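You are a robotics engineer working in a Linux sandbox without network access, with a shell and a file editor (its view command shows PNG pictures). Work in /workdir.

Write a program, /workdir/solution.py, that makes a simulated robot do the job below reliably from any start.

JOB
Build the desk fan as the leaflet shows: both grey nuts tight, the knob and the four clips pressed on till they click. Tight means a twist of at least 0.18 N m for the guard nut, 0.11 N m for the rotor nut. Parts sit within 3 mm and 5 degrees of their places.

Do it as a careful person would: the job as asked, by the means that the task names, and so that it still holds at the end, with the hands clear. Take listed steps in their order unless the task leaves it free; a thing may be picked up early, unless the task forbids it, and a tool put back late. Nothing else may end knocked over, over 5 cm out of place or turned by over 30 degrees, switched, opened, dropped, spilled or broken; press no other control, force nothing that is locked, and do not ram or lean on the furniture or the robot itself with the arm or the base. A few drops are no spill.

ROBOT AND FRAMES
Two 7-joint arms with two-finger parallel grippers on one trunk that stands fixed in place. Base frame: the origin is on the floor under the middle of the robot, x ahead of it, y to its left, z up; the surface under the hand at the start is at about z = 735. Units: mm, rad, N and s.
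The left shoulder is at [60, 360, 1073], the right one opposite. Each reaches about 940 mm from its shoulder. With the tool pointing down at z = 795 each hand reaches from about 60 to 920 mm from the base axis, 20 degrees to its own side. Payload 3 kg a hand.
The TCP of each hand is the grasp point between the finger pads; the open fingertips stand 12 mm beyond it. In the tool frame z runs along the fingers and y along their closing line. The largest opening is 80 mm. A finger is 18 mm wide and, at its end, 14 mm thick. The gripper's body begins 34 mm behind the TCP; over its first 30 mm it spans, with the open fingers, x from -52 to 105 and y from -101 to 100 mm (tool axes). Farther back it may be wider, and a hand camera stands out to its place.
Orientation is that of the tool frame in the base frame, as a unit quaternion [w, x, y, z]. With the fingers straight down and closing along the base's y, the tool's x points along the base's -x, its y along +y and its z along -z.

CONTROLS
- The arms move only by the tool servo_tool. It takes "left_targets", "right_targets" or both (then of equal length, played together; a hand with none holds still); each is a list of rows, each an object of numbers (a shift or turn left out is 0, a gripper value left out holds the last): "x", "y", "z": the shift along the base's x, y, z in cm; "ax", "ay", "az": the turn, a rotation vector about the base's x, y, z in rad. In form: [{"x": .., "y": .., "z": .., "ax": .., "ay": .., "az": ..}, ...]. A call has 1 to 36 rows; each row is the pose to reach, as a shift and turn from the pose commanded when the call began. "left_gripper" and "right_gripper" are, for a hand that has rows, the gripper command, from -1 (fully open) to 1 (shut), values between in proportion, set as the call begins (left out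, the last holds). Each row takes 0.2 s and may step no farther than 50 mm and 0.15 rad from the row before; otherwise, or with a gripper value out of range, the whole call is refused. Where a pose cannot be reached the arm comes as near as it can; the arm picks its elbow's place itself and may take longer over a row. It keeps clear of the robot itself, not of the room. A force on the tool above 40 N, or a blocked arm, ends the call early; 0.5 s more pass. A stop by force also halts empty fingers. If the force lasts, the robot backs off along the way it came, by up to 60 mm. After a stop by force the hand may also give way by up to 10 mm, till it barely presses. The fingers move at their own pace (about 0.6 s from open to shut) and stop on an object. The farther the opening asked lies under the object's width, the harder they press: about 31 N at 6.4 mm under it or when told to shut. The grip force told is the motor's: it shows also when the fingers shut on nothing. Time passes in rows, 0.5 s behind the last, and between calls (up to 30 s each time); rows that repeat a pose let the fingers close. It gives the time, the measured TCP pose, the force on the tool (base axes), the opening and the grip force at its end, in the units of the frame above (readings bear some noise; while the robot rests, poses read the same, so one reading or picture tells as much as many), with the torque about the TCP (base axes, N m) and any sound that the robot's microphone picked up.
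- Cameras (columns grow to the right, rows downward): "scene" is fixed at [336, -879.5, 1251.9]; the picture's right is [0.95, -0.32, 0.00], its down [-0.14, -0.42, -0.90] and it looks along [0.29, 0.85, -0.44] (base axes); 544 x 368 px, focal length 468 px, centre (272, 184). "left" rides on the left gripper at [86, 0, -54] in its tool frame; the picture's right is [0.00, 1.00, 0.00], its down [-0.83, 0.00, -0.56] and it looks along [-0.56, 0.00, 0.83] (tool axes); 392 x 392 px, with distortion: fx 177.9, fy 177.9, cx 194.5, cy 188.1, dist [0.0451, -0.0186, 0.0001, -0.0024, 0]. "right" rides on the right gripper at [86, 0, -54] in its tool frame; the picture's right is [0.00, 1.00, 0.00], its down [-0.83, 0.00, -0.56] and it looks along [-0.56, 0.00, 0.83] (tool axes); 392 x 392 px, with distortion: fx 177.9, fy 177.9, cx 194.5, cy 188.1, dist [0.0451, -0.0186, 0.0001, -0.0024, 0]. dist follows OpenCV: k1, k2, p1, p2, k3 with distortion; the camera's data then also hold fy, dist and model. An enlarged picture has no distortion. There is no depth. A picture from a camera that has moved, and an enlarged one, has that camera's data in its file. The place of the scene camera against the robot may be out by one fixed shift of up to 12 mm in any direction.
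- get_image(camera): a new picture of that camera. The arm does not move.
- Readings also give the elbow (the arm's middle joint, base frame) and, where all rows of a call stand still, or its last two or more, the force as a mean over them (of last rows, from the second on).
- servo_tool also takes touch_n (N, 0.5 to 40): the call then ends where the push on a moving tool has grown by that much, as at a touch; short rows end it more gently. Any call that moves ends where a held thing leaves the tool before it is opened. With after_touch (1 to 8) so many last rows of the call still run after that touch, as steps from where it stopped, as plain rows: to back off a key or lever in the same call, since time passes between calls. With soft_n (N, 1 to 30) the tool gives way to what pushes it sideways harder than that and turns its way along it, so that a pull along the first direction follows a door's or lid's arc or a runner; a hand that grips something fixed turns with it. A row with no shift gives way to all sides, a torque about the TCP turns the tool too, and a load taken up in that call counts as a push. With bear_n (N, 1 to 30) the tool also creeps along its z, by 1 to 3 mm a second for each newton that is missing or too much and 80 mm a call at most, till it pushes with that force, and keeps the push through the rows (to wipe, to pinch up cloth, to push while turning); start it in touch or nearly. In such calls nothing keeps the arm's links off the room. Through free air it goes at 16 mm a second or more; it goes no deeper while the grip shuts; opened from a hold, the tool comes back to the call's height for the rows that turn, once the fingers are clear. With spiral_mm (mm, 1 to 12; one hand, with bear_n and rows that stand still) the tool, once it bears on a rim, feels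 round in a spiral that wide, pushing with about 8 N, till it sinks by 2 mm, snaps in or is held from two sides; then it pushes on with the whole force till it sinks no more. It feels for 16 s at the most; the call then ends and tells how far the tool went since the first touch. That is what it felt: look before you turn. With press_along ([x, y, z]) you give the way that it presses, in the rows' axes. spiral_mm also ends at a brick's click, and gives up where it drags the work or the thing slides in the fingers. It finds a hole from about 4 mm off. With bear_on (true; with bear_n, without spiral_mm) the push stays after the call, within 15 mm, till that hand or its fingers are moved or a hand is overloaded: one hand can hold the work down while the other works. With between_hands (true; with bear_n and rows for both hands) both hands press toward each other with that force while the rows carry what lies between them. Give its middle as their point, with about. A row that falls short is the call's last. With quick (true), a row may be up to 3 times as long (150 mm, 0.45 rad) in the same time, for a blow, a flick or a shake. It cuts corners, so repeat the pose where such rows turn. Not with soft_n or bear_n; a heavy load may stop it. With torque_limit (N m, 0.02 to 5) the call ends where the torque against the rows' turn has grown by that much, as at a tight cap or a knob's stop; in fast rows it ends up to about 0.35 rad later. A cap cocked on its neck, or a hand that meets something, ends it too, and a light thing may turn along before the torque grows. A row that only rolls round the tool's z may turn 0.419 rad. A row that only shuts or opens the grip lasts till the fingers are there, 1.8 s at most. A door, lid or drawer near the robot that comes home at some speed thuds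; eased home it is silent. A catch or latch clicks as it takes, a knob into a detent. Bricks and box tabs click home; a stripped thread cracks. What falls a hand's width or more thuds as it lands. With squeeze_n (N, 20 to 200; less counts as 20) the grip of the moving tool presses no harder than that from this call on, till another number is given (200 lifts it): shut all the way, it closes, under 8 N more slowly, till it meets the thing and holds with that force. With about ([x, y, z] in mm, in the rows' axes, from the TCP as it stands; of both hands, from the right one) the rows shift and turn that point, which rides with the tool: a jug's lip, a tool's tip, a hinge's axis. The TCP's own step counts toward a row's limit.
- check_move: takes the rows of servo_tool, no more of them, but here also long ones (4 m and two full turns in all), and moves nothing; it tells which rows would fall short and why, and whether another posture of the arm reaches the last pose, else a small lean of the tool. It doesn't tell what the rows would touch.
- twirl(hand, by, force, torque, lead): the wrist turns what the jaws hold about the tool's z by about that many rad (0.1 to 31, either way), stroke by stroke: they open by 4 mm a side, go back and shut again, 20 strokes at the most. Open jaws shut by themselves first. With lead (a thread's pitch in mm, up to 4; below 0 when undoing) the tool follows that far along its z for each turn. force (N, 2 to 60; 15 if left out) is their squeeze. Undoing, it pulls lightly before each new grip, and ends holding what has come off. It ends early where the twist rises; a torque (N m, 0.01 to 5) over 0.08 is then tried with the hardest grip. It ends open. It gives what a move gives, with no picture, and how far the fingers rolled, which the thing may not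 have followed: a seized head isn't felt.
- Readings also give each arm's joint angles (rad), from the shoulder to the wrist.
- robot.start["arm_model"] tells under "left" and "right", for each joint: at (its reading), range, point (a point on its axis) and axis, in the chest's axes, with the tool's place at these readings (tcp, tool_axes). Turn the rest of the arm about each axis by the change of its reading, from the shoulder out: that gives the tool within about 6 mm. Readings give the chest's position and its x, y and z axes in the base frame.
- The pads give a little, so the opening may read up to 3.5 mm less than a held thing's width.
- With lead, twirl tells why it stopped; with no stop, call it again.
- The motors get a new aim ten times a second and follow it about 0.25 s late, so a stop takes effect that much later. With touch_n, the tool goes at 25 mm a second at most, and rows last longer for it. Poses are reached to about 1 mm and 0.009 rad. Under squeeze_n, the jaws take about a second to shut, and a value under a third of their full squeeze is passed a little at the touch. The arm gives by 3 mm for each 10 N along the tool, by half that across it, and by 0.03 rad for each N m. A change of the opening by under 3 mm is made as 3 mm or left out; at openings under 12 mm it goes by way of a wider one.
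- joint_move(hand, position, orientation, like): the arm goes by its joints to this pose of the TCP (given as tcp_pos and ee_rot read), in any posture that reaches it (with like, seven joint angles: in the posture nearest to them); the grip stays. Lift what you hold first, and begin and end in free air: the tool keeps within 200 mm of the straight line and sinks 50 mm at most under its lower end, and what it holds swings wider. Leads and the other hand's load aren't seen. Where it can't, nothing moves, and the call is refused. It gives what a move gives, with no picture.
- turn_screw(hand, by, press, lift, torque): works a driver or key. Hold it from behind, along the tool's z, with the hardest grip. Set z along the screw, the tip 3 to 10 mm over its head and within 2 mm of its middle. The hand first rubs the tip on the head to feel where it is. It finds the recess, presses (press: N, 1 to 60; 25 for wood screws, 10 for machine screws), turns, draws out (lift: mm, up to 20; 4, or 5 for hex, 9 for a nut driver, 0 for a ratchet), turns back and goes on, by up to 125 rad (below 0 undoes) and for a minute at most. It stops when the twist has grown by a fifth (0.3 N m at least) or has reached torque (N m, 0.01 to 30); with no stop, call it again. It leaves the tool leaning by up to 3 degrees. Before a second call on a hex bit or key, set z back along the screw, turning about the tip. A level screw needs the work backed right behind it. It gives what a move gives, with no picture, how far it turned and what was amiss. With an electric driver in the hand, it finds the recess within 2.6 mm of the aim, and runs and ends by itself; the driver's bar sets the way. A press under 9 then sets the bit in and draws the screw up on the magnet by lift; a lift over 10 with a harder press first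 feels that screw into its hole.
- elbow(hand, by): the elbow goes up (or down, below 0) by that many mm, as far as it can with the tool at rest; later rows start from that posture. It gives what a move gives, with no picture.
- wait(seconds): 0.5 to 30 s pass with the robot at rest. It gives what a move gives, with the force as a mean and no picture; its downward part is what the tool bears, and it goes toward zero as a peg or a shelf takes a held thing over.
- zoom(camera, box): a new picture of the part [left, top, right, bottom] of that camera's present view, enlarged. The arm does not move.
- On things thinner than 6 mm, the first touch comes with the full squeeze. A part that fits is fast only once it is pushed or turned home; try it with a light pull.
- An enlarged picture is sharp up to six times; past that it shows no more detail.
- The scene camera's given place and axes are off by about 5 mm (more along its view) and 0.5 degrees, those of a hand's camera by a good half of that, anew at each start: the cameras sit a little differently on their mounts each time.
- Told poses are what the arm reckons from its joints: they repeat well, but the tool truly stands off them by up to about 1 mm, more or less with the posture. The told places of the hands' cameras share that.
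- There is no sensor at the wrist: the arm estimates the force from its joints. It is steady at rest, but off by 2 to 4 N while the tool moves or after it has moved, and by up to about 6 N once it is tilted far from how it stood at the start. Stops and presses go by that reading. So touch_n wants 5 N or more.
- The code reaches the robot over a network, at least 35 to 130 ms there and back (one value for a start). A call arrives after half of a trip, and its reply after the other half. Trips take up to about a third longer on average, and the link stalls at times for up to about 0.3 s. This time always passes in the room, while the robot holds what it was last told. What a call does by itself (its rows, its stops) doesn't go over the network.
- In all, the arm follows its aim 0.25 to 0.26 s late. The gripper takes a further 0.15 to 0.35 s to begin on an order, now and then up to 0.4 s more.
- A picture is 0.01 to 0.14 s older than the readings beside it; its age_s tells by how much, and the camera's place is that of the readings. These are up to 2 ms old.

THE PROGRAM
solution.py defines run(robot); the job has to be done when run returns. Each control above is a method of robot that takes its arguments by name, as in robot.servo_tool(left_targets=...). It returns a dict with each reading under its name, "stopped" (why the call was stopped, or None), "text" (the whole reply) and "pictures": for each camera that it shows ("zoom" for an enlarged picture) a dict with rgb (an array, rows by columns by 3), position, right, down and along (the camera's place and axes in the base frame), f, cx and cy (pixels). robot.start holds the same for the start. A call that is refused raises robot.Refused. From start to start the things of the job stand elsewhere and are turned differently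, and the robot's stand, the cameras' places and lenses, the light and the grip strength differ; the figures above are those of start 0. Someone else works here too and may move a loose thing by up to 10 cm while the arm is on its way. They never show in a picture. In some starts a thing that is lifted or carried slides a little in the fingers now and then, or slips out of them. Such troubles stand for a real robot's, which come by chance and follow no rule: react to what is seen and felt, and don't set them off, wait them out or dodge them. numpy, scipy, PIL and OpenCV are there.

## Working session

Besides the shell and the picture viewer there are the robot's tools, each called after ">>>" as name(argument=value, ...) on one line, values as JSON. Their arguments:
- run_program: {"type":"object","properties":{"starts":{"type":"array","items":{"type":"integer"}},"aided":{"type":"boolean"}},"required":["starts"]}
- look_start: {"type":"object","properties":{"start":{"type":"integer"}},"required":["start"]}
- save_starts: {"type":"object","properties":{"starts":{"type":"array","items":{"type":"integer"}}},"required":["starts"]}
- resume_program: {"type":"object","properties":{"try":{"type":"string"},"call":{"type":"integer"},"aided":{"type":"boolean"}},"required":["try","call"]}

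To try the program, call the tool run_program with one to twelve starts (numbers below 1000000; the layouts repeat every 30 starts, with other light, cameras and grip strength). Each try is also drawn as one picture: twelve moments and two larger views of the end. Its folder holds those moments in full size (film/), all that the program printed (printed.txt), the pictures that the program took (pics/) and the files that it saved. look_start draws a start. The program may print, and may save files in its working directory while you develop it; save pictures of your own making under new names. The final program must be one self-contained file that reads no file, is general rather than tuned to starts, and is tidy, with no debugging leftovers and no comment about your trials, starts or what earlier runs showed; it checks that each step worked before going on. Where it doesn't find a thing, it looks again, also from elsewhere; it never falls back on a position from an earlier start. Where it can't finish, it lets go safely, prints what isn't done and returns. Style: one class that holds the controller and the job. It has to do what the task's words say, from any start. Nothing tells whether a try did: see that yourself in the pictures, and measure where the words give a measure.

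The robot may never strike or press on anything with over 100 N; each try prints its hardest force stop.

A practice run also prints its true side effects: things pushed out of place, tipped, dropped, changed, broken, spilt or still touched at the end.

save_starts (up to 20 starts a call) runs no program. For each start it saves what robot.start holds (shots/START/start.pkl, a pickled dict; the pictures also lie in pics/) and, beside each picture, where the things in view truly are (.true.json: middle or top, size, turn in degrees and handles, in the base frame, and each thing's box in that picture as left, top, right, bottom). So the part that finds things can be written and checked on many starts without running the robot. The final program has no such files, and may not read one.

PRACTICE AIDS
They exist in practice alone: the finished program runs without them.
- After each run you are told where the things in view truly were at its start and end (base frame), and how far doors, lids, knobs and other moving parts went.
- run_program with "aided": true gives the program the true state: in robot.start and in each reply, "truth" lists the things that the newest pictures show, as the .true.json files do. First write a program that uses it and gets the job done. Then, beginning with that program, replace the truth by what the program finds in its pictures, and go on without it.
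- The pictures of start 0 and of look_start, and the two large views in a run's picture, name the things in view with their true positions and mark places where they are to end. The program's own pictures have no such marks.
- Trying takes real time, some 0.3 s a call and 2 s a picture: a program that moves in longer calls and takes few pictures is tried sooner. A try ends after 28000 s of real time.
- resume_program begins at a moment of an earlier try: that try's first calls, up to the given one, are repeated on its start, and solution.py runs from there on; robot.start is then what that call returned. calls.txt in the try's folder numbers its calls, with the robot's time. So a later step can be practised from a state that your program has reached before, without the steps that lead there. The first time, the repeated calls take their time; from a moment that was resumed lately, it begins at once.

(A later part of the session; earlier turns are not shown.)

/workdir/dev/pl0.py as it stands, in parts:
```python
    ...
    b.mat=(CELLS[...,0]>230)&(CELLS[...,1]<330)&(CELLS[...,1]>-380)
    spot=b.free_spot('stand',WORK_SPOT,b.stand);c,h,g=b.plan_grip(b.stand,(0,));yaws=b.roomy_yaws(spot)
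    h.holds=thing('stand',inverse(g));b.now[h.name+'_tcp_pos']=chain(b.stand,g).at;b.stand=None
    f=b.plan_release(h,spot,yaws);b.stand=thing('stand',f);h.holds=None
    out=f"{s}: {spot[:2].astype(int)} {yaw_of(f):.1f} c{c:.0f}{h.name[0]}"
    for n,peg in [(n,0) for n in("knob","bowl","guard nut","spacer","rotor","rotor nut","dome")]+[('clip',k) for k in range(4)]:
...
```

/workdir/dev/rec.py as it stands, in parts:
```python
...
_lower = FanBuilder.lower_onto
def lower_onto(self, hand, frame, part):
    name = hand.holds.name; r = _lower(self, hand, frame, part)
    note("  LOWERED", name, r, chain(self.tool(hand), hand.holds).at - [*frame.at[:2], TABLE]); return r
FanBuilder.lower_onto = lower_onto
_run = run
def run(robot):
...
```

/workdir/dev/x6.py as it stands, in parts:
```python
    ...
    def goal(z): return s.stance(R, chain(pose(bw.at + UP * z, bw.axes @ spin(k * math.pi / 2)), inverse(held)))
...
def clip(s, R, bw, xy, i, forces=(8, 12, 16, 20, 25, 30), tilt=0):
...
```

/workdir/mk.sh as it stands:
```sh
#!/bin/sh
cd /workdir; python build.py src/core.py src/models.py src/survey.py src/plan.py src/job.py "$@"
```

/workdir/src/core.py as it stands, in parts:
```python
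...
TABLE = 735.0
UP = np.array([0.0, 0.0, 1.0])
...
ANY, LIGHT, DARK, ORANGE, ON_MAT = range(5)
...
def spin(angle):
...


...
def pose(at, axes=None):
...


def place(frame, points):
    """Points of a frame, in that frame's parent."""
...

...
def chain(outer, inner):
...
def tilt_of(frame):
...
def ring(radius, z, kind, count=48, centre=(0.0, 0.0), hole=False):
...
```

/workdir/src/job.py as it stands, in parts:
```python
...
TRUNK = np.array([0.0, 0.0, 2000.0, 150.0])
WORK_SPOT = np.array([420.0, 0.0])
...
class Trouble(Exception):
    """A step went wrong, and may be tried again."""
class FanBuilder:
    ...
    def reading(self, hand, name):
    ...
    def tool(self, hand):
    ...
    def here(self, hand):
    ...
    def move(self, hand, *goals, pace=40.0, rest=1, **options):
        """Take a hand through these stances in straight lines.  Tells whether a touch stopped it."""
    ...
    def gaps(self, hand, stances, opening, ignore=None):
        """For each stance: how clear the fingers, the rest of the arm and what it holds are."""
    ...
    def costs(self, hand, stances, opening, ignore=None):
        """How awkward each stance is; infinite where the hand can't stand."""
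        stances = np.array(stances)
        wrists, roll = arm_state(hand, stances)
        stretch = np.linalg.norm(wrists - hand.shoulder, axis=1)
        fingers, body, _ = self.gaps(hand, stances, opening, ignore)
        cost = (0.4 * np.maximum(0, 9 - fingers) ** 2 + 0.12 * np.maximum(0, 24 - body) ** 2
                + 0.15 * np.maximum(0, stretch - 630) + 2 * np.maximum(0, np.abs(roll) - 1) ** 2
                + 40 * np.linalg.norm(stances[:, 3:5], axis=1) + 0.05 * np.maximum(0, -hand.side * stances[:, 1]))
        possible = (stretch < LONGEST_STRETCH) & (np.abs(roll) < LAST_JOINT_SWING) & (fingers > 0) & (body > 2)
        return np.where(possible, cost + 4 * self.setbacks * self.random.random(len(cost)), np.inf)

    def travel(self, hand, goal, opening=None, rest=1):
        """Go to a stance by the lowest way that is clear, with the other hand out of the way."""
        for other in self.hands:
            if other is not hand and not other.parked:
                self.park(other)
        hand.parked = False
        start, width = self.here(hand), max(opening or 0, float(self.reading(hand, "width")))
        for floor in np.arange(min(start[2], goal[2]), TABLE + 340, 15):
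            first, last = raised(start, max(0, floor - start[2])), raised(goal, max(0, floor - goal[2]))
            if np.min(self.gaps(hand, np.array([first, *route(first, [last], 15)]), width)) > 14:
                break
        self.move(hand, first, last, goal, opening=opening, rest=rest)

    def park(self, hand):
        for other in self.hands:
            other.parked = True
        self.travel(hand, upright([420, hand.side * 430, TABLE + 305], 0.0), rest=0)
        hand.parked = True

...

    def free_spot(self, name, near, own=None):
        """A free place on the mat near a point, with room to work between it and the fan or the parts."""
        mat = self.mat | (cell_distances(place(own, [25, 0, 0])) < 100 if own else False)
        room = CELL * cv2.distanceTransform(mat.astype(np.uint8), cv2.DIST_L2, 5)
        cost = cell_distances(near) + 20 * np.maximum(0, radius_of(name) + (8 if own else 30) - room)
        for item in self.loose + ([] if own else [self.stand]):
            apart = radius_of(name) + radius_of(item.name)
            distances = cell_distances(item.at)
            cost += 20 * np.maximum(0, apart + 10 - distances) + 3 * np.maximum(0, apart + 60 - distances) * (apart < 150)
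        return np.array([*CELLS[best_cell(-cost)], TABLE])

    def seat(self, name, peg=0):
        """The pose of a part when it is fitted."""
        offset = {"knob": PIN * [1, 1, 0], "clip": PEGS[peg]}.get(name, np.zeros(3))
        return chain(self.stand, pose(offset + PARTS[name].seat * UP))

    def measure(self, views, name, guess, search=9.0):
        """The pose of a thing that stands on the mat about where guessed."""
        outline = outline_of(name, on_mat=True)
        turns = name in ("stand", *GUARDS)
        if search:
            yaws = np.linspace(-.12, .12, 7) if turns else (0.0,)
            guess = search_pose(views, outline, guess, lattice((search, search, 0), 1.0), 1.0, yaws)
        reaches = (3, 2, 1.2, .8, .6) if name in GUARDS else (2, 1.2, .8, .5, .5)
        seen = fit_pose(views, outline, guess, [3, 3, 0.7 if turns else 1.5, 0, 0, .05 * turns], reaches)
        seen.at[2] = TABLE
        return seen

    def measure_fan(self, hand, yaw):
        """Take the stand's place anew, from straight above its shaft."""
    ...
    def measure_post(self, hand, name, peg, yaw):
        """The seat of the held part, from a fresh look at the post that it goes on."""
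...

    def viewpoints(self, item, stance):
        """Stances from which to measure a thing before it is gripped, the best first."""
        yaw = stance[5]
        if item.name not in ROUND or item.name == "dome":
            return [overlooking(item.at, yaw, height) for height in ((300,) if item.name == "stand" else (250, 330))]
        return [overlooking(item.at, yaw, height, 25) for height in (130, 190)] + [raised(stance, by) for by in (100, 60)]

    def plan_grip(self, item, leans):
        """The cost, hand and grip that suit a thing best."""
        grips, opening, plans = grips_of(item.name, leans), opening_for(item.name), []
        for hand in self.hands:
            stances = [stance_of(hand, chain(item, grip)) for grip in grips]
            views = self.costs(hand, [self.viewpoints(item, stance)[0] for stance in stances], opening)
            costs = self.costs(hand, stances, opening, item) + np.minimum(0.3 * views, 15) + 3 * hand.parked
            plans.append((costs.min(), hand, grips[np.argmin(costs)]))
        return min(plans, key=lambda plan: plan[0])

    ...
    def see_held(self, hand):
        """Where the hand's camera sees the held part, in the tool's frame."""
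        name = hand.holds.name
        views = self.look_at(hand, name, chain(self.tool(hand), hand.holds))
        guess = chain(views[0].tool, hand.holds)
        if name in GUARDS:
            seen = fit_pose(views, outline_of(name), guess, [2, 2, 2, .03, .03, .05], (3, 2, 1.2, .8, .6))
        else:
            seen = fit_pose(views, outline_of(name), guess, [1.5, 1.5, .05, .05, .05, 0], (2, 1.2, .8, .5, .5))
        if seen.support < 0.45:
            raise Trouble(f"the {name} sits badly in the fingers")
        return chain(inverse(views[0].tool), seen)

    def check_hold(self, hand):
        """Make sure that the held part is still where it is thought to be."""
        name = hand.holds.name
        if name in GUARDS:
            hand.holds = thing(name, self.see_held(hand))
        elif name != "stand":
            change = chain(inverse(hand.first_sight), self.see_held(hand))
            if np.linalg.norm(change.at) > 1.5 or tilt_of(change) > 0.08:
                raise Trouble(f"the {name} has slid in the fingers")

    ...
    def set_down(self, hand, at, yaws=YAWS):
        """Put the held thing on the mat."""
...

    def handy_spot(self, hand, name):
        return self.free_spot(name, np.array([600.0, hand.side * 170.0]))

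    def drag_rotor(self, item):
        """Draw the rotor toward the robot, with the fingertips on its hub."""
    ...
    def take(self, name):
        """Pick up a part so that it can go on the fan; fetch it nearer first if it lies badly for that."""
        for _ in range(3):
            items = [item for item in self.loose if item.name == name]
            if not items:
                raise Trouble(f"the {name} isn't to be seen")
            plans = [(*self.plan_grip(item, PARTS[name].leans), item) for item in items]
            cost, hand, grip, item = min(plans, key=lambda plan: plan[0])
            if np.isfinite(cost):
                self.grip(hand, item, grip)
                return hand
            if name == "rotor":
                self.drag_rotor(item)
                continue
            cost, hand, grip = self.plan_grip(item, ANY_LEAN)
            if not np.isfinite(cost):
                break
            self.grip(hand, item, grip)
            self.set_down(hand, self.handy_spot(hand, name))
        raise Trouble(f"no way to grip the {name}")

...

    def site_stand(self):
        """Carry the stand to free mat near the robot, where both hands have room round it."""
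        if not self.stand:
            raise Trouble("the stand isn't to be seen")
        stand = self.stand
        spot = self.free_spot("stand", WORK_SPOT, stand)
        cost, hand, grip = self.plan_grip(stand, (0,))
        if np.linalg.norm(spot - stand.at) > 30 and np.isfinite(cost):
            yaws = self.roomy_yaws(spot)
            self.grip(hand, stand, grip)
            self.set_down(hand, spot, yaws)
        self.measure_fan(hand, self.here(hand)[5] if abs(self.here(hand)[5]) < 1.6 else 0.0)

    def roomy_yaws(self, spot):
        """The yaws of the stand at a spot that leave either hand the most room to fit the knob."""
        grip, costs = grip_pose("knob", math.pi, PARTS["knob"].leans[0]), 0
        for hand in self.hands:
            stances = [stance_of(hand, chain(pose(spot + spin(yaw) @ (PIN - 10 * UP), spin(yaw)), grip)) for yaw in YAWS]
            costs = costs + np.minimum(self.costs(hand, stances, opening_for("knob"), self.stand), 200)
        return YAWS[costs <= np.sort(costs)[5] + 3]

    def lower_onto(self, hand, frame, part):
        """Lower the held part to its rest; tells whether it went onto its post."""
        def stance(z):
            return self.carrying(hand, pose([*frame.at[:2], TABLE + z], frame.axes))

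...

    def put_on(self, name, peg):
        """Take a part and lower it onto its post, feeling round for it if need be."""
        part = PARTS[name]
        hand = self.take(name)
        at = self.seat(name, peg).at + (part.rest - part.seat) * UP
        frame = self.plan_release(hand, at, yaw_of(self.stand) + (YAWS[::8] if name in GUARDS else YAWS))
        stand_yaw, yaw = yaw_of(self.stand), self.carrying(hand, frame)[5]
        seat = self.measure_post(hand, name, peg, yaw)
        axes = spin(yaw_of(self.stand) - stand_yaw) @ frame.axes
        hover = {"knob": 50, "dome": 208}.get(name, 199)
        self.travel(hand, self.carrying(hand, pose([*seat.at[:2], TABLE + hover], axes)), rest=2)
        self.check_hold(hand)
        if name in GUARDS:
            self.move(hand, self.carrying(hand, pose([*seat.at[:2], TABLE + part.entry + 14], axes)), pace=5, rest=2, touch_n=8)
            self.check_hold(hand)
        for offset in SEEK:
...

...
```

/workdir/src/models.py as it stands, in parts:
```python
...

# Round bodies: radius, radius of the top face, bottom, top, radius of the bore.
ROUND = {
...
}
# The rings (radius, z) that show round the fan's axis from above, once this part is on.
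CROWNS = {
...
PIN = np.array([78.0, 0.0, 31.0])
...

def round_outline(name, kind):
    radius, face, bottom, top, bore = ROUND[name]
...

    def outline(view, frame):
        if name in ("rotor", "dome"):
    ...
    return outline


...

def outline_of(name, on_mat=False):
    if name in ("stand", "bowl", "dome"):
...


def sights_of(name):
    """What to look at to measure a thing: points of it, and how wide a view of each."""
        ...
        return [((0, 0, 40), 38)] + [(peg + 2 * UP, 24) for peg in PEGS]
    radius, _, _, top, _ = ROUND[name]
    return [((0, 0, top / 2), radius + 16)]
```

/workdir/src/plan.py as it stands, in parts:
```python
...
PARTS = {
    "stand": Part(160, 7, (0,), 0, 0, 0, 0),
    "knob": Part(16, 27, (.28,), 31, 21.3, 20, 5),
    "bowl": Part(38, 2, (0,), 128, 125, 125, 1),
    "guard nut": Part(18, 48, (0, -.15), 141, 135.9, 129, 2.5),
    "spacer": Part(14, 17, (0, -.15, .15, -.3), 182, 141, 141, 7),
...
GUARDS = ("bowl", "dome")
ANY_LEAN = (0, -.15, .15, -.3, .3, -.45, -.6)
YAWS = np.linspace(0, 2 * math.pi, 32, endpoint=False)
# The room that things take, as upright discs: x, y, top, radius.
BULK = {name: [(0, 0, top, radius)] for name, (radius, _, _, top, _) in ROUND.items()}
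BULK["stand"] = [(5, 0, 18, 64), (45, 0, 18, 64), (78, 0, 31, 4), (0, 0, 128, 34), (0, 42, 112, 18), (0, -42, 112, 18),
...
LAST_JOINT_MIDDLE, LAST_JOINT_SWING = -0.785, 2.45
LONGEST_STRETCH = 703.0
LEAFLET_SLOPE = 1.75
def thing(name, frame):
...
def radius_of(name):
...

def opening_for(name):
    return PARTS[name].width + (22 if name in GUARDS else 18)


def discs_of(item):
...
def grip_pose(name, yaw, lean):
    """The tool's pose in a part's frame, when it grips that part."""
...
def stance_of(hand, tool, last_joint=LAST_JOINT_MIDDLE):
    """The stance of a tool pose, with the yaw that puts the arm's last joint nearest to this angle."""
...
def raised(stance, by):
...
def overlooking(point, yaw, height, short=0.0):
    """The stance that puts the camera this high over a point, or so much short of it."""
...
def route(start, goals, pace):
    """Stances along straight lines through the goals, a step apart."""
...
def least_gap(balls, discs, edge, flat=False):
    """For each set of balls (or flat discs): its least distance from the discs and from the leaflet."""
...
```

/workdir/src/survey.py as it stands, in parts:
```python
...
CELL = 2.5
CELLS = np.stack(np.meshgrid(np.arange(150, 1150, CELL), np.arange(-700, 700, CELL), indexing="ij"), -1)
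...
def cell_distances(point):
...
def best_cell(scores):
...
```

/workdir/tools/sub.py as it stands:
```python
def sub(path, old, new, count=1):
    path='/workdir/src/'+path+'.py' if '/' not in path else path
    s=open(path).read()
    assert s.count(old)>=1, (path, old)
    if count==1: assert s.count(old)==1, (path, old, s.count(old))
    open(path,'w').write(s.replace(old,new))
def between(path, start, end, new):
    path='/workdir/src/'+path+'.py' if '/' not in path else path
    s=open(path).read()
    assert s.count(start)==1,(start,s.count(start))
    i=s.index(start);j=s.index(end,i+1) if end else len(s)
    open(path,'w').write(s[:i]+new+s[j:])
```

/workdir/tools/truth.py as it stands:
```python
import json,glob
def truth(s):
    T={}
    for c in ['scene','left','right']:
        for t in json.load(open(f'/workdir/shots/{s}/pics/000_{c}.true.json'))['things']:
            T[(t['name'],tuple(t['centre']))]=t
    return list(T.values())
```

```bash
cd /workdir && python - <<'EOF'
exec(open('/workdir/tools/sub.py').read())
between('models','# Round bodies:','# The rings (radius, z)','''# Round bodies: their radius up to the shoulder, that of their top face, and that of the bore, which may go through.
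Round = collections.namedtuple("Round", "radius face bottom shoulder top bore through")
ROUND = {
    "knob": Round(13.9, 13.5, 0.0, 14.0, 15.9, 3.2, False),
    "guard nut": Round(24.5, 24.3, 0.0, 9.5, 11.0, 14.3, True),
    "spacer": Round(8.9, 8.6, 0.0, 7.5, 9.0, 4.6, True),
    "rotor": Round(20.0, 18.8, 0.0, 21.0, 22.0, 4.6, True),
    "rotor nut": Round(14.0, 12.9, 0.0, 12.0, 16.0, 4.2, False),
    "dome": Round(23.0, 21.0, 35.0, 45.4, 47.0, 0.0, False),
    "clip": Round(8.0, 7.4, 0.0, 17.5, 18.0, 3.0, False),
}
''')
between('models','def round_outline(','    def outline(view, frame):','''def round_outline(name, kind=ANY):
    radius, face, bottom, shoulder, top, bore, through = ROUND[name]
    profile = [(radius, bottom), (radius, shoulder), (face, top)]
    rings = [ring(face, top, ANY, 32)] + [ring(bore, top, ANY, 32)] * through

''')
between('models','def outline_of(','def sights_of(','''def outline_of(name):
    return {"stand": stand_outline, "bowl": bowl_outline, "dome": dome_outline}.get(name) or round_outline(name)


''')
sub('models','''    radius, _, _, top, _ = ROUND[name]
    return [((0, 0, top / 2), radius + 16)]''','''    return [((0, 0, ROUND[name].top / 2), ROUND[name].radius + 16)]''')
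sub('job','outline_of(name, on_mat=True)','outline_of(name)')
sub('plan','[(0, 0, top, radius)] for name, (radius, _, _, top, _) in ROUND.items()}','[(0, 0, body.top, body.radius)] for name, body in ROUND.items()}')
sub('plan','LONGEST_STRETCH = 703.0','SHORTEST_STRETCH, LONGEST_STRETCH = 200.0, 703.0')
sub('job','''                + 0.15 * np.maximum(0, stretch - 630) + 2''','''                + 0.15 * np.maximum(0, np.abs(stretch - 465) - 165) + 2''')
sub('job','''        possible = (stretch < LONGEST_STRETCH) & (np.abs(roll) < LAST_JOINT_SWING) & (fingers > 0) & (body > 2)''',
'''        possible = ((stretch > SHORTEST_STRETCH) & (stretch < LONGEST_STRETCH) & (np.abs(roll) < LAST_JOINT_SWING)
                    & (fingers > 0) & (body > 2))''')
between('job','    def travel(','    def park(','''    def way(self, hand, goal, opening):
        """The corners of the lowest clear way to a stance."""
        start, width = self.here(hand), max(opening or 0, float(self.reading(hand, "width")))
        for floor in np.arange(min(start[2], goal[2]), TABLE + 340, 15):
            first, last = raised(start, max(0, floor - start[2])), raised(goal, max(0, floor - goal[2]))
            if np.min(self.gaps(hand, np.array([first, *route(first, [last], 15)]), width)) > 14:
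                return first, last, goal
        return raised(start, TABLE + 325 - start[2]), raised(goal, TABLE + 325 - goal[2]), goal

    def travel(self, hand, goal, opening=None, rest=1):
        """Go to a stance, with the other hand out of the way."""
        for other in self.hands:
            if other is not hand and not other.parked:
                self.park(other)
        hand.parked = False
        self.move(hand, *self.way(hand, goal, opening), opening=opening, rest=rest)

''')
between('job','    def free_spot(','    def seat(','''    def room(self):
        """For each cell: how far it is from the edge of the mat and from all that isn't of the fan."""
        mat = self.mat.copy()
        for item in filter(None, [self.stand, *self.loose]):
            mat |= cell_distances(item.at) < radius_of(item.name) + 12
        return CELL * cv2.distanceTransform(mat.astype(np.uint8), cv2.DIST_L2, 5)

    def free_spot(self, name, near, others=()):
        """A free place on the mat near a point, with room to work between it and the fan or the parts."""
        cost = cell_distances(near) + 20 * np.maximum(0, radius_of(name) + (10 if name in GUARDS else 30) - self.room())
        for item in [self.stand, *self.loose, *others]:
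            apart, distances = radius_of(name) + radius_of(item.name), cell_distances(item.at)
            cost += 20 * np.maximum(0, apart + 10 - distances) + 3 * np.maximum(0, apart + 70 - distances) * (apart < 150)
        return np.array([*CELLS[best_cell(-cost)], TABLE])

    def work_spot(self):
        """A place for the stand that both hands reach well, with as few parts near it as may be."""
        away = cell_distances(WORK_SPOT)
        cost = away + 4 * np.maximum(0, away - 80) + 20 * np.maximum(0, radius_of("stand") + 8 - self.room())
        for item in self.loose:
            apart, distances = radius_of("stand") + radius_of(item.name), cell_distances(item.at)
            cost += 300 * (distances < apart) + 3 * np.maximum(0, apart + 60 - distances) * (apart < 150)
        return np.array([*CELLS[best_cell(-cost)], TABLE])

''')
between('job','    def viewpoints(','    def plan_grip(','''    def viewpoints(self, item, stance):
        """Stances from which to measure a thing before it is gripped, the best first."""
        yaw, afar = stance[5], [overlooking(item.at, 0.0, 300, short) for short in (0, 90, 180)]
        if item.name == "stand" or item.name in GUARDS:
            return [overlooking(item.at, yaw, height) for height in ((300,) if item.name == "stand" else (250, 330))] + afar
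        return [overlooking(item.at, yaw, height, 25) for height in (130, 190)] + [raised(stance, by) for by in (100, 60)] + afar

''')
between('job','    def site_stand(','    def roomy_yaws(','''    def shift_aside(self, item, others=()):
        """Take a part in whatever way it can be gripped, and put it down at a handy place."""
        cost, hand, grip = self.plan_grip(item, ANY_LEAN)
        if not np.isfinite(cost):
            raise Trouble(f"no way to grip the {item.name}")
        self.grip(hand, item, grip)
        self.set_down(hand, self.handy_spot(hand, item.name, others))

    def site_stand(self):
        """Carry the stand to free mat near the robot, where both hands have room round it."""
        if not self.stand:
            raise Trouble("the stand isn't to be seen")
        stand, site = self.stand, thing("stand", pose(self.work_spot()))
        for item in list(self.loose):
            if np.linalg.norm(item.at - site.at) < radius_of("stand") + radius_of(item.name) - CELL:
                self.shift_aside(item, [site])
        cost, hand, grip = self.plan_grip(stand, (0,))
        if np.linalg.norm(site.at - stand.at) > 30 and np.isfinite(cost):
            yaws = self.roomy_yaws(site.at)
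            self.grip(hand, stand, grip)
            self.set_down(hand, site.at, yaws)
        self.measure_fan(hand, self.here(hand)[5] if abs(self.here(hand)[5]) < 1.6 else 0.0)

''')
sub('job','''    def handy_spot(self, hand, name):
        return self.free_spot(name, np.array([600.0, hand.side * 170.0]))''','''    def handy_spot(self, hand, name, others=()):
        return self.free_spot(name, np.array([600.0, hand.side * 170.0]), others)''')
sub('job','''                self.drag_rotor(item)
                continue
            cost, hand, grip = self.plan_grip(item, ANY_LEAN)
            if not np.isfinite(cost):
                break
            self.grip(hand, item, grip)
            self.set_down(hand, self.handy_spot(hand, name))
''','''                self.drag_rotor(item)
            else:
                self.shift_aside(item)
''')
sub('job','''    def put_on(self''','''    def bring_near(self, hand):
        """Carry the held part toward the fan low over the mat, where it can't fall far, and only then raise it."""
        start = self.here(hand)
        away = (chain(self.tool(hand), hand.holds).at - self.stand.at) * [1, 1, 0]
        share = max(0.0, 1 - (190 + radius_of(hand.holds.name)) / np.linalg.norm(away))
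        first, last, _ = self.way(hand, start - [*(share * away), 0, 0, 0], None)
        self.move(hand, first, last, raised(last, max(0.0, TABLE + 200 - last[2])), pace=30, rest=0)

    def put_on(self''')
sub('job','''        seat = self.measure_post(hand, name, peg, yaw)
''','''        if name != "knob":
            self.bring_near(hand)
        seat = self.measure_post(hand, name, peg, yaw)
''')
sub('job','np.linalg.norm(change.at) > 1.5 or tilt_of(change) > 0.08','np.linalg.norm(change.at) > 2.2 or tilt_of(change) > 0.09')
sub('dev/rec.py','_run = run','TRIES = 4\n_run = run')
sub('dev/pl0.py','''spot=b.free_spot('stand',WORK_SPOT,b.stand);''','''spot=b.work_spot();pre=''
    for it in list(b.loose):
        if np.linalg.norm(it.at-spot)<radius_of('stand')+radius_of(it.name)-CELL:
            c,h,g=b.plan_grip(it,ANY_LEAN);b.loose=[i for i in b.loose if i is not it];it.at=b.handy_spot(h,it.name,[thing('stand',pose(spot))]);b.loose.append(it);pre+=f'ASIDE {it.name} {c:.0f} {it.at[:2]}'
    ''')
sub('dev/pl0.py','''out=f"{s}: {spot''','''out=f"{s}: {pre} {spot''')
EOF
python dev/pl0.py | cut -c1-175; ./mk.sh dev/rec.py
```

```text
0:  [355 -95] 2.7 c3r|kb r32 39|bl l3 10|gt r3 40|sr r3 49|rr l3 5|rt r3 0|de r3 0|cp r3 18|cp r3 8|cp r7 9|cp r9 28 2s
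1:  [347 -32] .8 c4r|kb l29 35|bl l3 9|gt r7 40|sr l3 51|rr l15 2|rt r4 0|de r3 1|cp r3 32|cp r6 29|cp r20/.15 11|cp l50/.30 23 2s
2:  [402 -50] 2.6 c4r|kb r17 39|bl l3 9|gt r5 40|sr l13 52|rr l13 3|rt l3 3|de r3 0|cp r3 7|cp r3 6|cp r12 8|cp r29/.30 23 2s
3:  [410  17] -2.6 c3l|kb l19 40|bl l3 9|gt r11 41|sr l3 49|rr l19/.15 6|rt r21/.15 7|de r3 1|cp r3 6|cp r3 7|cp r3 34|cp r3 10 2s
4:  [420   0] 2.6 c3r|kb l25 35|bl l3 9|gt r3 40|sr l21/.15 53|rr Fl30/.30 0|rt r3 0|de r3 0|cp r3 7|cp r3 6|cp r10 9|cp r15 33 2s
5:  [407 -25] 2.6 c4r|kb r23 40|bl l3 9|gt l4 41|sr l9 50|rr l7 1|rt r7 0|de r3 0|cp r3 7|cp l3 34|cp r3 8|cp r9 32 2s
6:  [417  25] .6 c3l|kb l32 35|bl l3 9|gt r3 41|sr r7 50|rr l12 0|rt r9 1|de r3 1|cp r3 34|cp r3 10|cp r3 6|cp r25/.15 12 2s
7:  [420   0] 2.6 c6r|kb r22 41|bl l3 9|gt r3 40|sr l3 49|rr l4 0|rt r3 0|de r3 0|cp r3 7|cp r3 6|cp r3 9|cp Fr36/.45 33 2s
8:  [415  -5] -2.6 c3l|kb l35 41|bl l3 9|gt r13 40|sr l3 49|rr l8 0|rt r3 0|de r3 1|cp r3 6|cp r3 7|cp l6 6|cp r15 9 2s
9:  [357 -20] 2.7 c3l|kb l20 35|bl l3 9|gt r12 40|sr l3 50|rr l3 1|rt r3 0|de r3 0|cp l3 13|cp r3 6|cp l9 6|cp l14/.15 11 2s
10: ASIDE bowl 3 [ 352.5 -22. ] [420   0] 2.6 c3r|kb r27 41|bl r3 9|gt l5 40|sr l3 49|rr l20/.15 6|rt r9 0|de r3 0|cp r3 7|cp r3 6|cp r3 9|cp r3 33 2s
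11:  [395  80] -2.6 c3l|kb l21 39|bl l3 9|gt r3 44|sr l6 49|rr l7 0|rt r8 4|de r3 4|cp l3 29|cp r3 10|cp r3 37|cp r20/.15 18 2s
12:  [420   0] 2.6 c5r|kb l16 35|bl l3 9|gt r5 40|sr l15 49|rr l11 0|rt l23/.15 6|de r3 0|cp r3 7|cp r3 6|cp r12 9|cp l14 6 2s
13:  [382  -5] 2.7 c6r|kb r14 39|bl l3 9|gt r14 40|sr r33/.30 47|rr l12 0|rt r30/.30 12|de r3 0|cp r3 7|cp r3 6|cp r6 10|cp r27/.30 25 2s
14:  [420   0] 2.6 c4r|kb r33 41|bl l3 9|gt r12 40|sr l6 49|rr Fl55/.60 0|rt l13 0|de r3 0|cp r3 7|cp r3 6|cp r9 9|cp Fl54/.60 6 3s
15:  [420   2] -2.6 c4l|kb l30 41|bl l3 9|gt r3 40|sr l10 49|rr l22/.15 6|rt r6 0|de r3 0|cp l3 33|cp r8 7|cp r10 33|cp l15 7 2s
16:  [350  27] 2.7 c3l|kb l14 40|bl l3 10|gt r5 41|sr l15 49|rr l20/.15 6|rt r3 2|de r3 2|cp l8 29|cp r8 6|cp l9 7|cp r32/.30 27 2s
17:  [357 -50] 2.7 c4l|kb r36 38|bl l3 9|gt r5 40|sr l3 52|rr l3 3|rt l3 3|de r3 0|cp r5 13|cp l8 35|cp l24/.15 12|cp l33/.30 26 2s
18:  [420   0] -2.6 c4l|kb l35 41|bl l3 9|gt l10 40|sr r19/.15 53|rr l4 0|rt r12 0|de r3 0|cp r3 6|cp l12 9|cp r13 33|cp Fr38/.45 9 2s
19:  [400 -75] 2.7 c3r|kb l15 37|bl l3 10|gt l14 44|sr r7 49|rr l8 4|rt r22/.15 6|de r3 0|cp r3 11|cp r3 6|cp r3 9|cp l21/.15 11 2s
20:  [370 -50] 3.1 c6l|kb l15 39|bl l3 9|gt r3 40|sr l3 52|rr l11 3|rt l3 3|de r3 0|cp l3 34|cp r8 6|cp r9 11|cp r23/.15 15 2s
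21: ASIDE bowl 3 [592.5 17. ] [420   0] 2.6 c3r|kb l34 35|bl l3 9|gt r7 40|sr r13 49|rr l8 0|rt r3 0|de r3 0|cp r3 7|cp r3 6|cp r3 9|cp r5 33 2s
22:  [420   0] -2.6 c4l|kb l14 41|bl l3 9|gt r9 40|sr l3 49|rr l12 0|rt r5 0|de r3 1|cp r3 6|cp r3 7|cp r6 33|cp r20/.15 13 2s
23:  [347  27] 2.7 c5r|kb l16 40|bl l3 9|gt l15 40|sr l6 49|rr l3 0|rt r4 2|de r3 2|cp r3 31|cp r11 6|cp r12 11|cp r30/.30 XX 2s
24:  [362   0] -2.7 c8l|kb l21 40|bl l3 10|gt r5 40|sr r21/.15 53|rr l5 0|rt l21/.15 6|de r3 0|cp r3 7|cp r9 6|cp l28/.30 25|cp Fl36/.45 7 2s
25:  [347  32] -.8 c24r|kb r15 35|bl l3 11|gt r14 42|sr r3 51|rr Flinf 0|rt r8 2|de r3 3|cp r3 9|cp r3 35|cp l6 29|cp l21/.15 17 2s
26:  [420   0] 2.6 c5r|kb r18 41|bl l3 9|gt l20/.15 47|sr l15 49|rr l3 0|rt r3 0|de r3 0|cp r3 7|cp r6 6|cp r8 9|cp r21/.15 19 2s
27:  [407 -10] 2.6 c5r|kb l26 35|bl l3 9|gt r3 40|sr l3 50|rr l23/.15 7|rt r10 0|de r3 0|cp r3 7|cp r3 6|cp r6 8|cp l19 6 2s
28:  [377 -62] 2.6 c4r|kb r14 39|bl l3 9|gt r3 40|sr r6 49|rr l14 3|rt r14 0|de r3 0|cp r3 11|cp r3 6|cp r3 8|cp l5 6 2s
29:  [420   0] -2.6 c4l|kb l17 41|bl l3 9|gt r6 40|sr r5 49|rr l6 0|rt l23/.15 6|de r3 1|cp r7 6|cp r9 7|cp r11 33|cp r21/.15 13 2s
built
```

```bash
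cd /workdir && python - <<'EOF'
exec(open('/workdir/tools/sub.py').read())
sub('job','''            apart, distances = radius_of("stand") + radius_of(item.name), cell_distances(item.at)
            cost += 300 * (distances < apart) + 3 * np.maximum(0, apart + 60 - distances) * (apart < 150)
''','''            short = elbow_room(item.name) - cell_distances(item.at)
            cost += 1000 * (short > 0) if item.name in GUARDS else 300 * (short > 0) + 3 * np.clip(short + 60, 0, 60)
''')
sub('job','''< radius_of("stand") + radius_of(item.name) - CELL:''','''< elbow_room(item.name) - CELL:''')
sub('plan','''def opening_for(''','''def elbow_room(name):
    """How far from the fan's shaft a loose part has to lie."""
    return radius_of(name) + (80 if name in GUARDS else radius_of("bowl"))


def opening_for(''')
between('job','    def roomy_yaws(','    def lower_onto(','''    def roomy_yaws(self, spot):
        """The yaws of the stand at a spot that keep it off the parts and leave the hands most room for the knob."""
        feet = np.array([discs_of(thing("stand", pose(spot, spin(yaw))))[:2] for yaw in YAWS])
        feet[..., 2] = TABLE
        costs = 50 * np.maximum(0, 12 - least_gap(feet, np.vstack([TRUNK, *map(discs_of, self.loose)]), self.edge, flat=True))
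        grip = grip_pose("knob", math.pi, PARTS["knob"].leans[0])
        for hand in self.hands:
            stances = [stance_of(hand, chain(pose(spot + spin(yaw) @ (PIN - 10 * UP), spin(yaw)), grip)) for yaw in YAWS]
            costs += np.minimum(self.costs(hand, stances, opening_for("knob"), self.stand), 200)
        return YAWS[costs <= np.sort(costs)[3] + 3]

''')
sub('dev/pl0.py',"<radius_of('stand')+radius_of(it.name)-CELL","<elbow_room(it.name)-CELL")
EOF
grep -n "def least_gap" -A9 src/plan.py | tail -7; python dev/pl0.py | cut -c1-175 | grep "^10:\|^21:\|XX\|PP\|ASIDE\|^25"; ./mk.sh dev/rec.py
```

```text
149-    spread, radius = (balls[..., 3], 0.0) if flat else (0.0 * balls[..., 3], balls[..., 3])
150-    aside = np.linalg.norm(balls[..., None, :2] - discs[:, :2], axis=-1) - discs[:, 3] - spread[..., None]
151-    above = balls[..., None, 2] - discs[:, 2]
152-    gap = np.hypot(np.maximum(aside, 0), np.maximum(above, 0)) + np.minimum(np.maximum(aside, above), 0)
153-    ahead = np.interp(balls[..., 1], CELLS[0, :, 1], edge) - balls[..., 0] - spread
154-    leaflet = (ahead * LEAFLET_SLOPE + balls[..., 2] - TABLE) / math.hypot(1, LEAFLET_SLOPE)
155-    return (np.minimum(gap.min(-1), leaflet) - radius).min(-1)
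10:  [445 152] -2.9 c3r|kb r27 42|bl r3 13|gt r12 48|sr l21/.30 47|rr l21/.15 6|rt r9 8|de r3 8|cp r3 10|cp r3 11|cp r3 26|cp r3 39 2s
21:  [ 380 -110] 2.6 c3r|kb l34 38|bl l3 11|gt r7 40|sr r13 49|rr l8 6|rt r3 0|de r3 0|cp r3 16|cp r3 8|cp r5 8|cp r19/.30 21 2s
25:  [347  32] -.8 c24r|kb r15 35|bl l3 11|gt r14 42|sr r3 51|rr Flinf 0|rt r8 2|de r3 3|cp r3 9|cp r3 35|cp l6 29|cp l21/.15 17 2s
built
```

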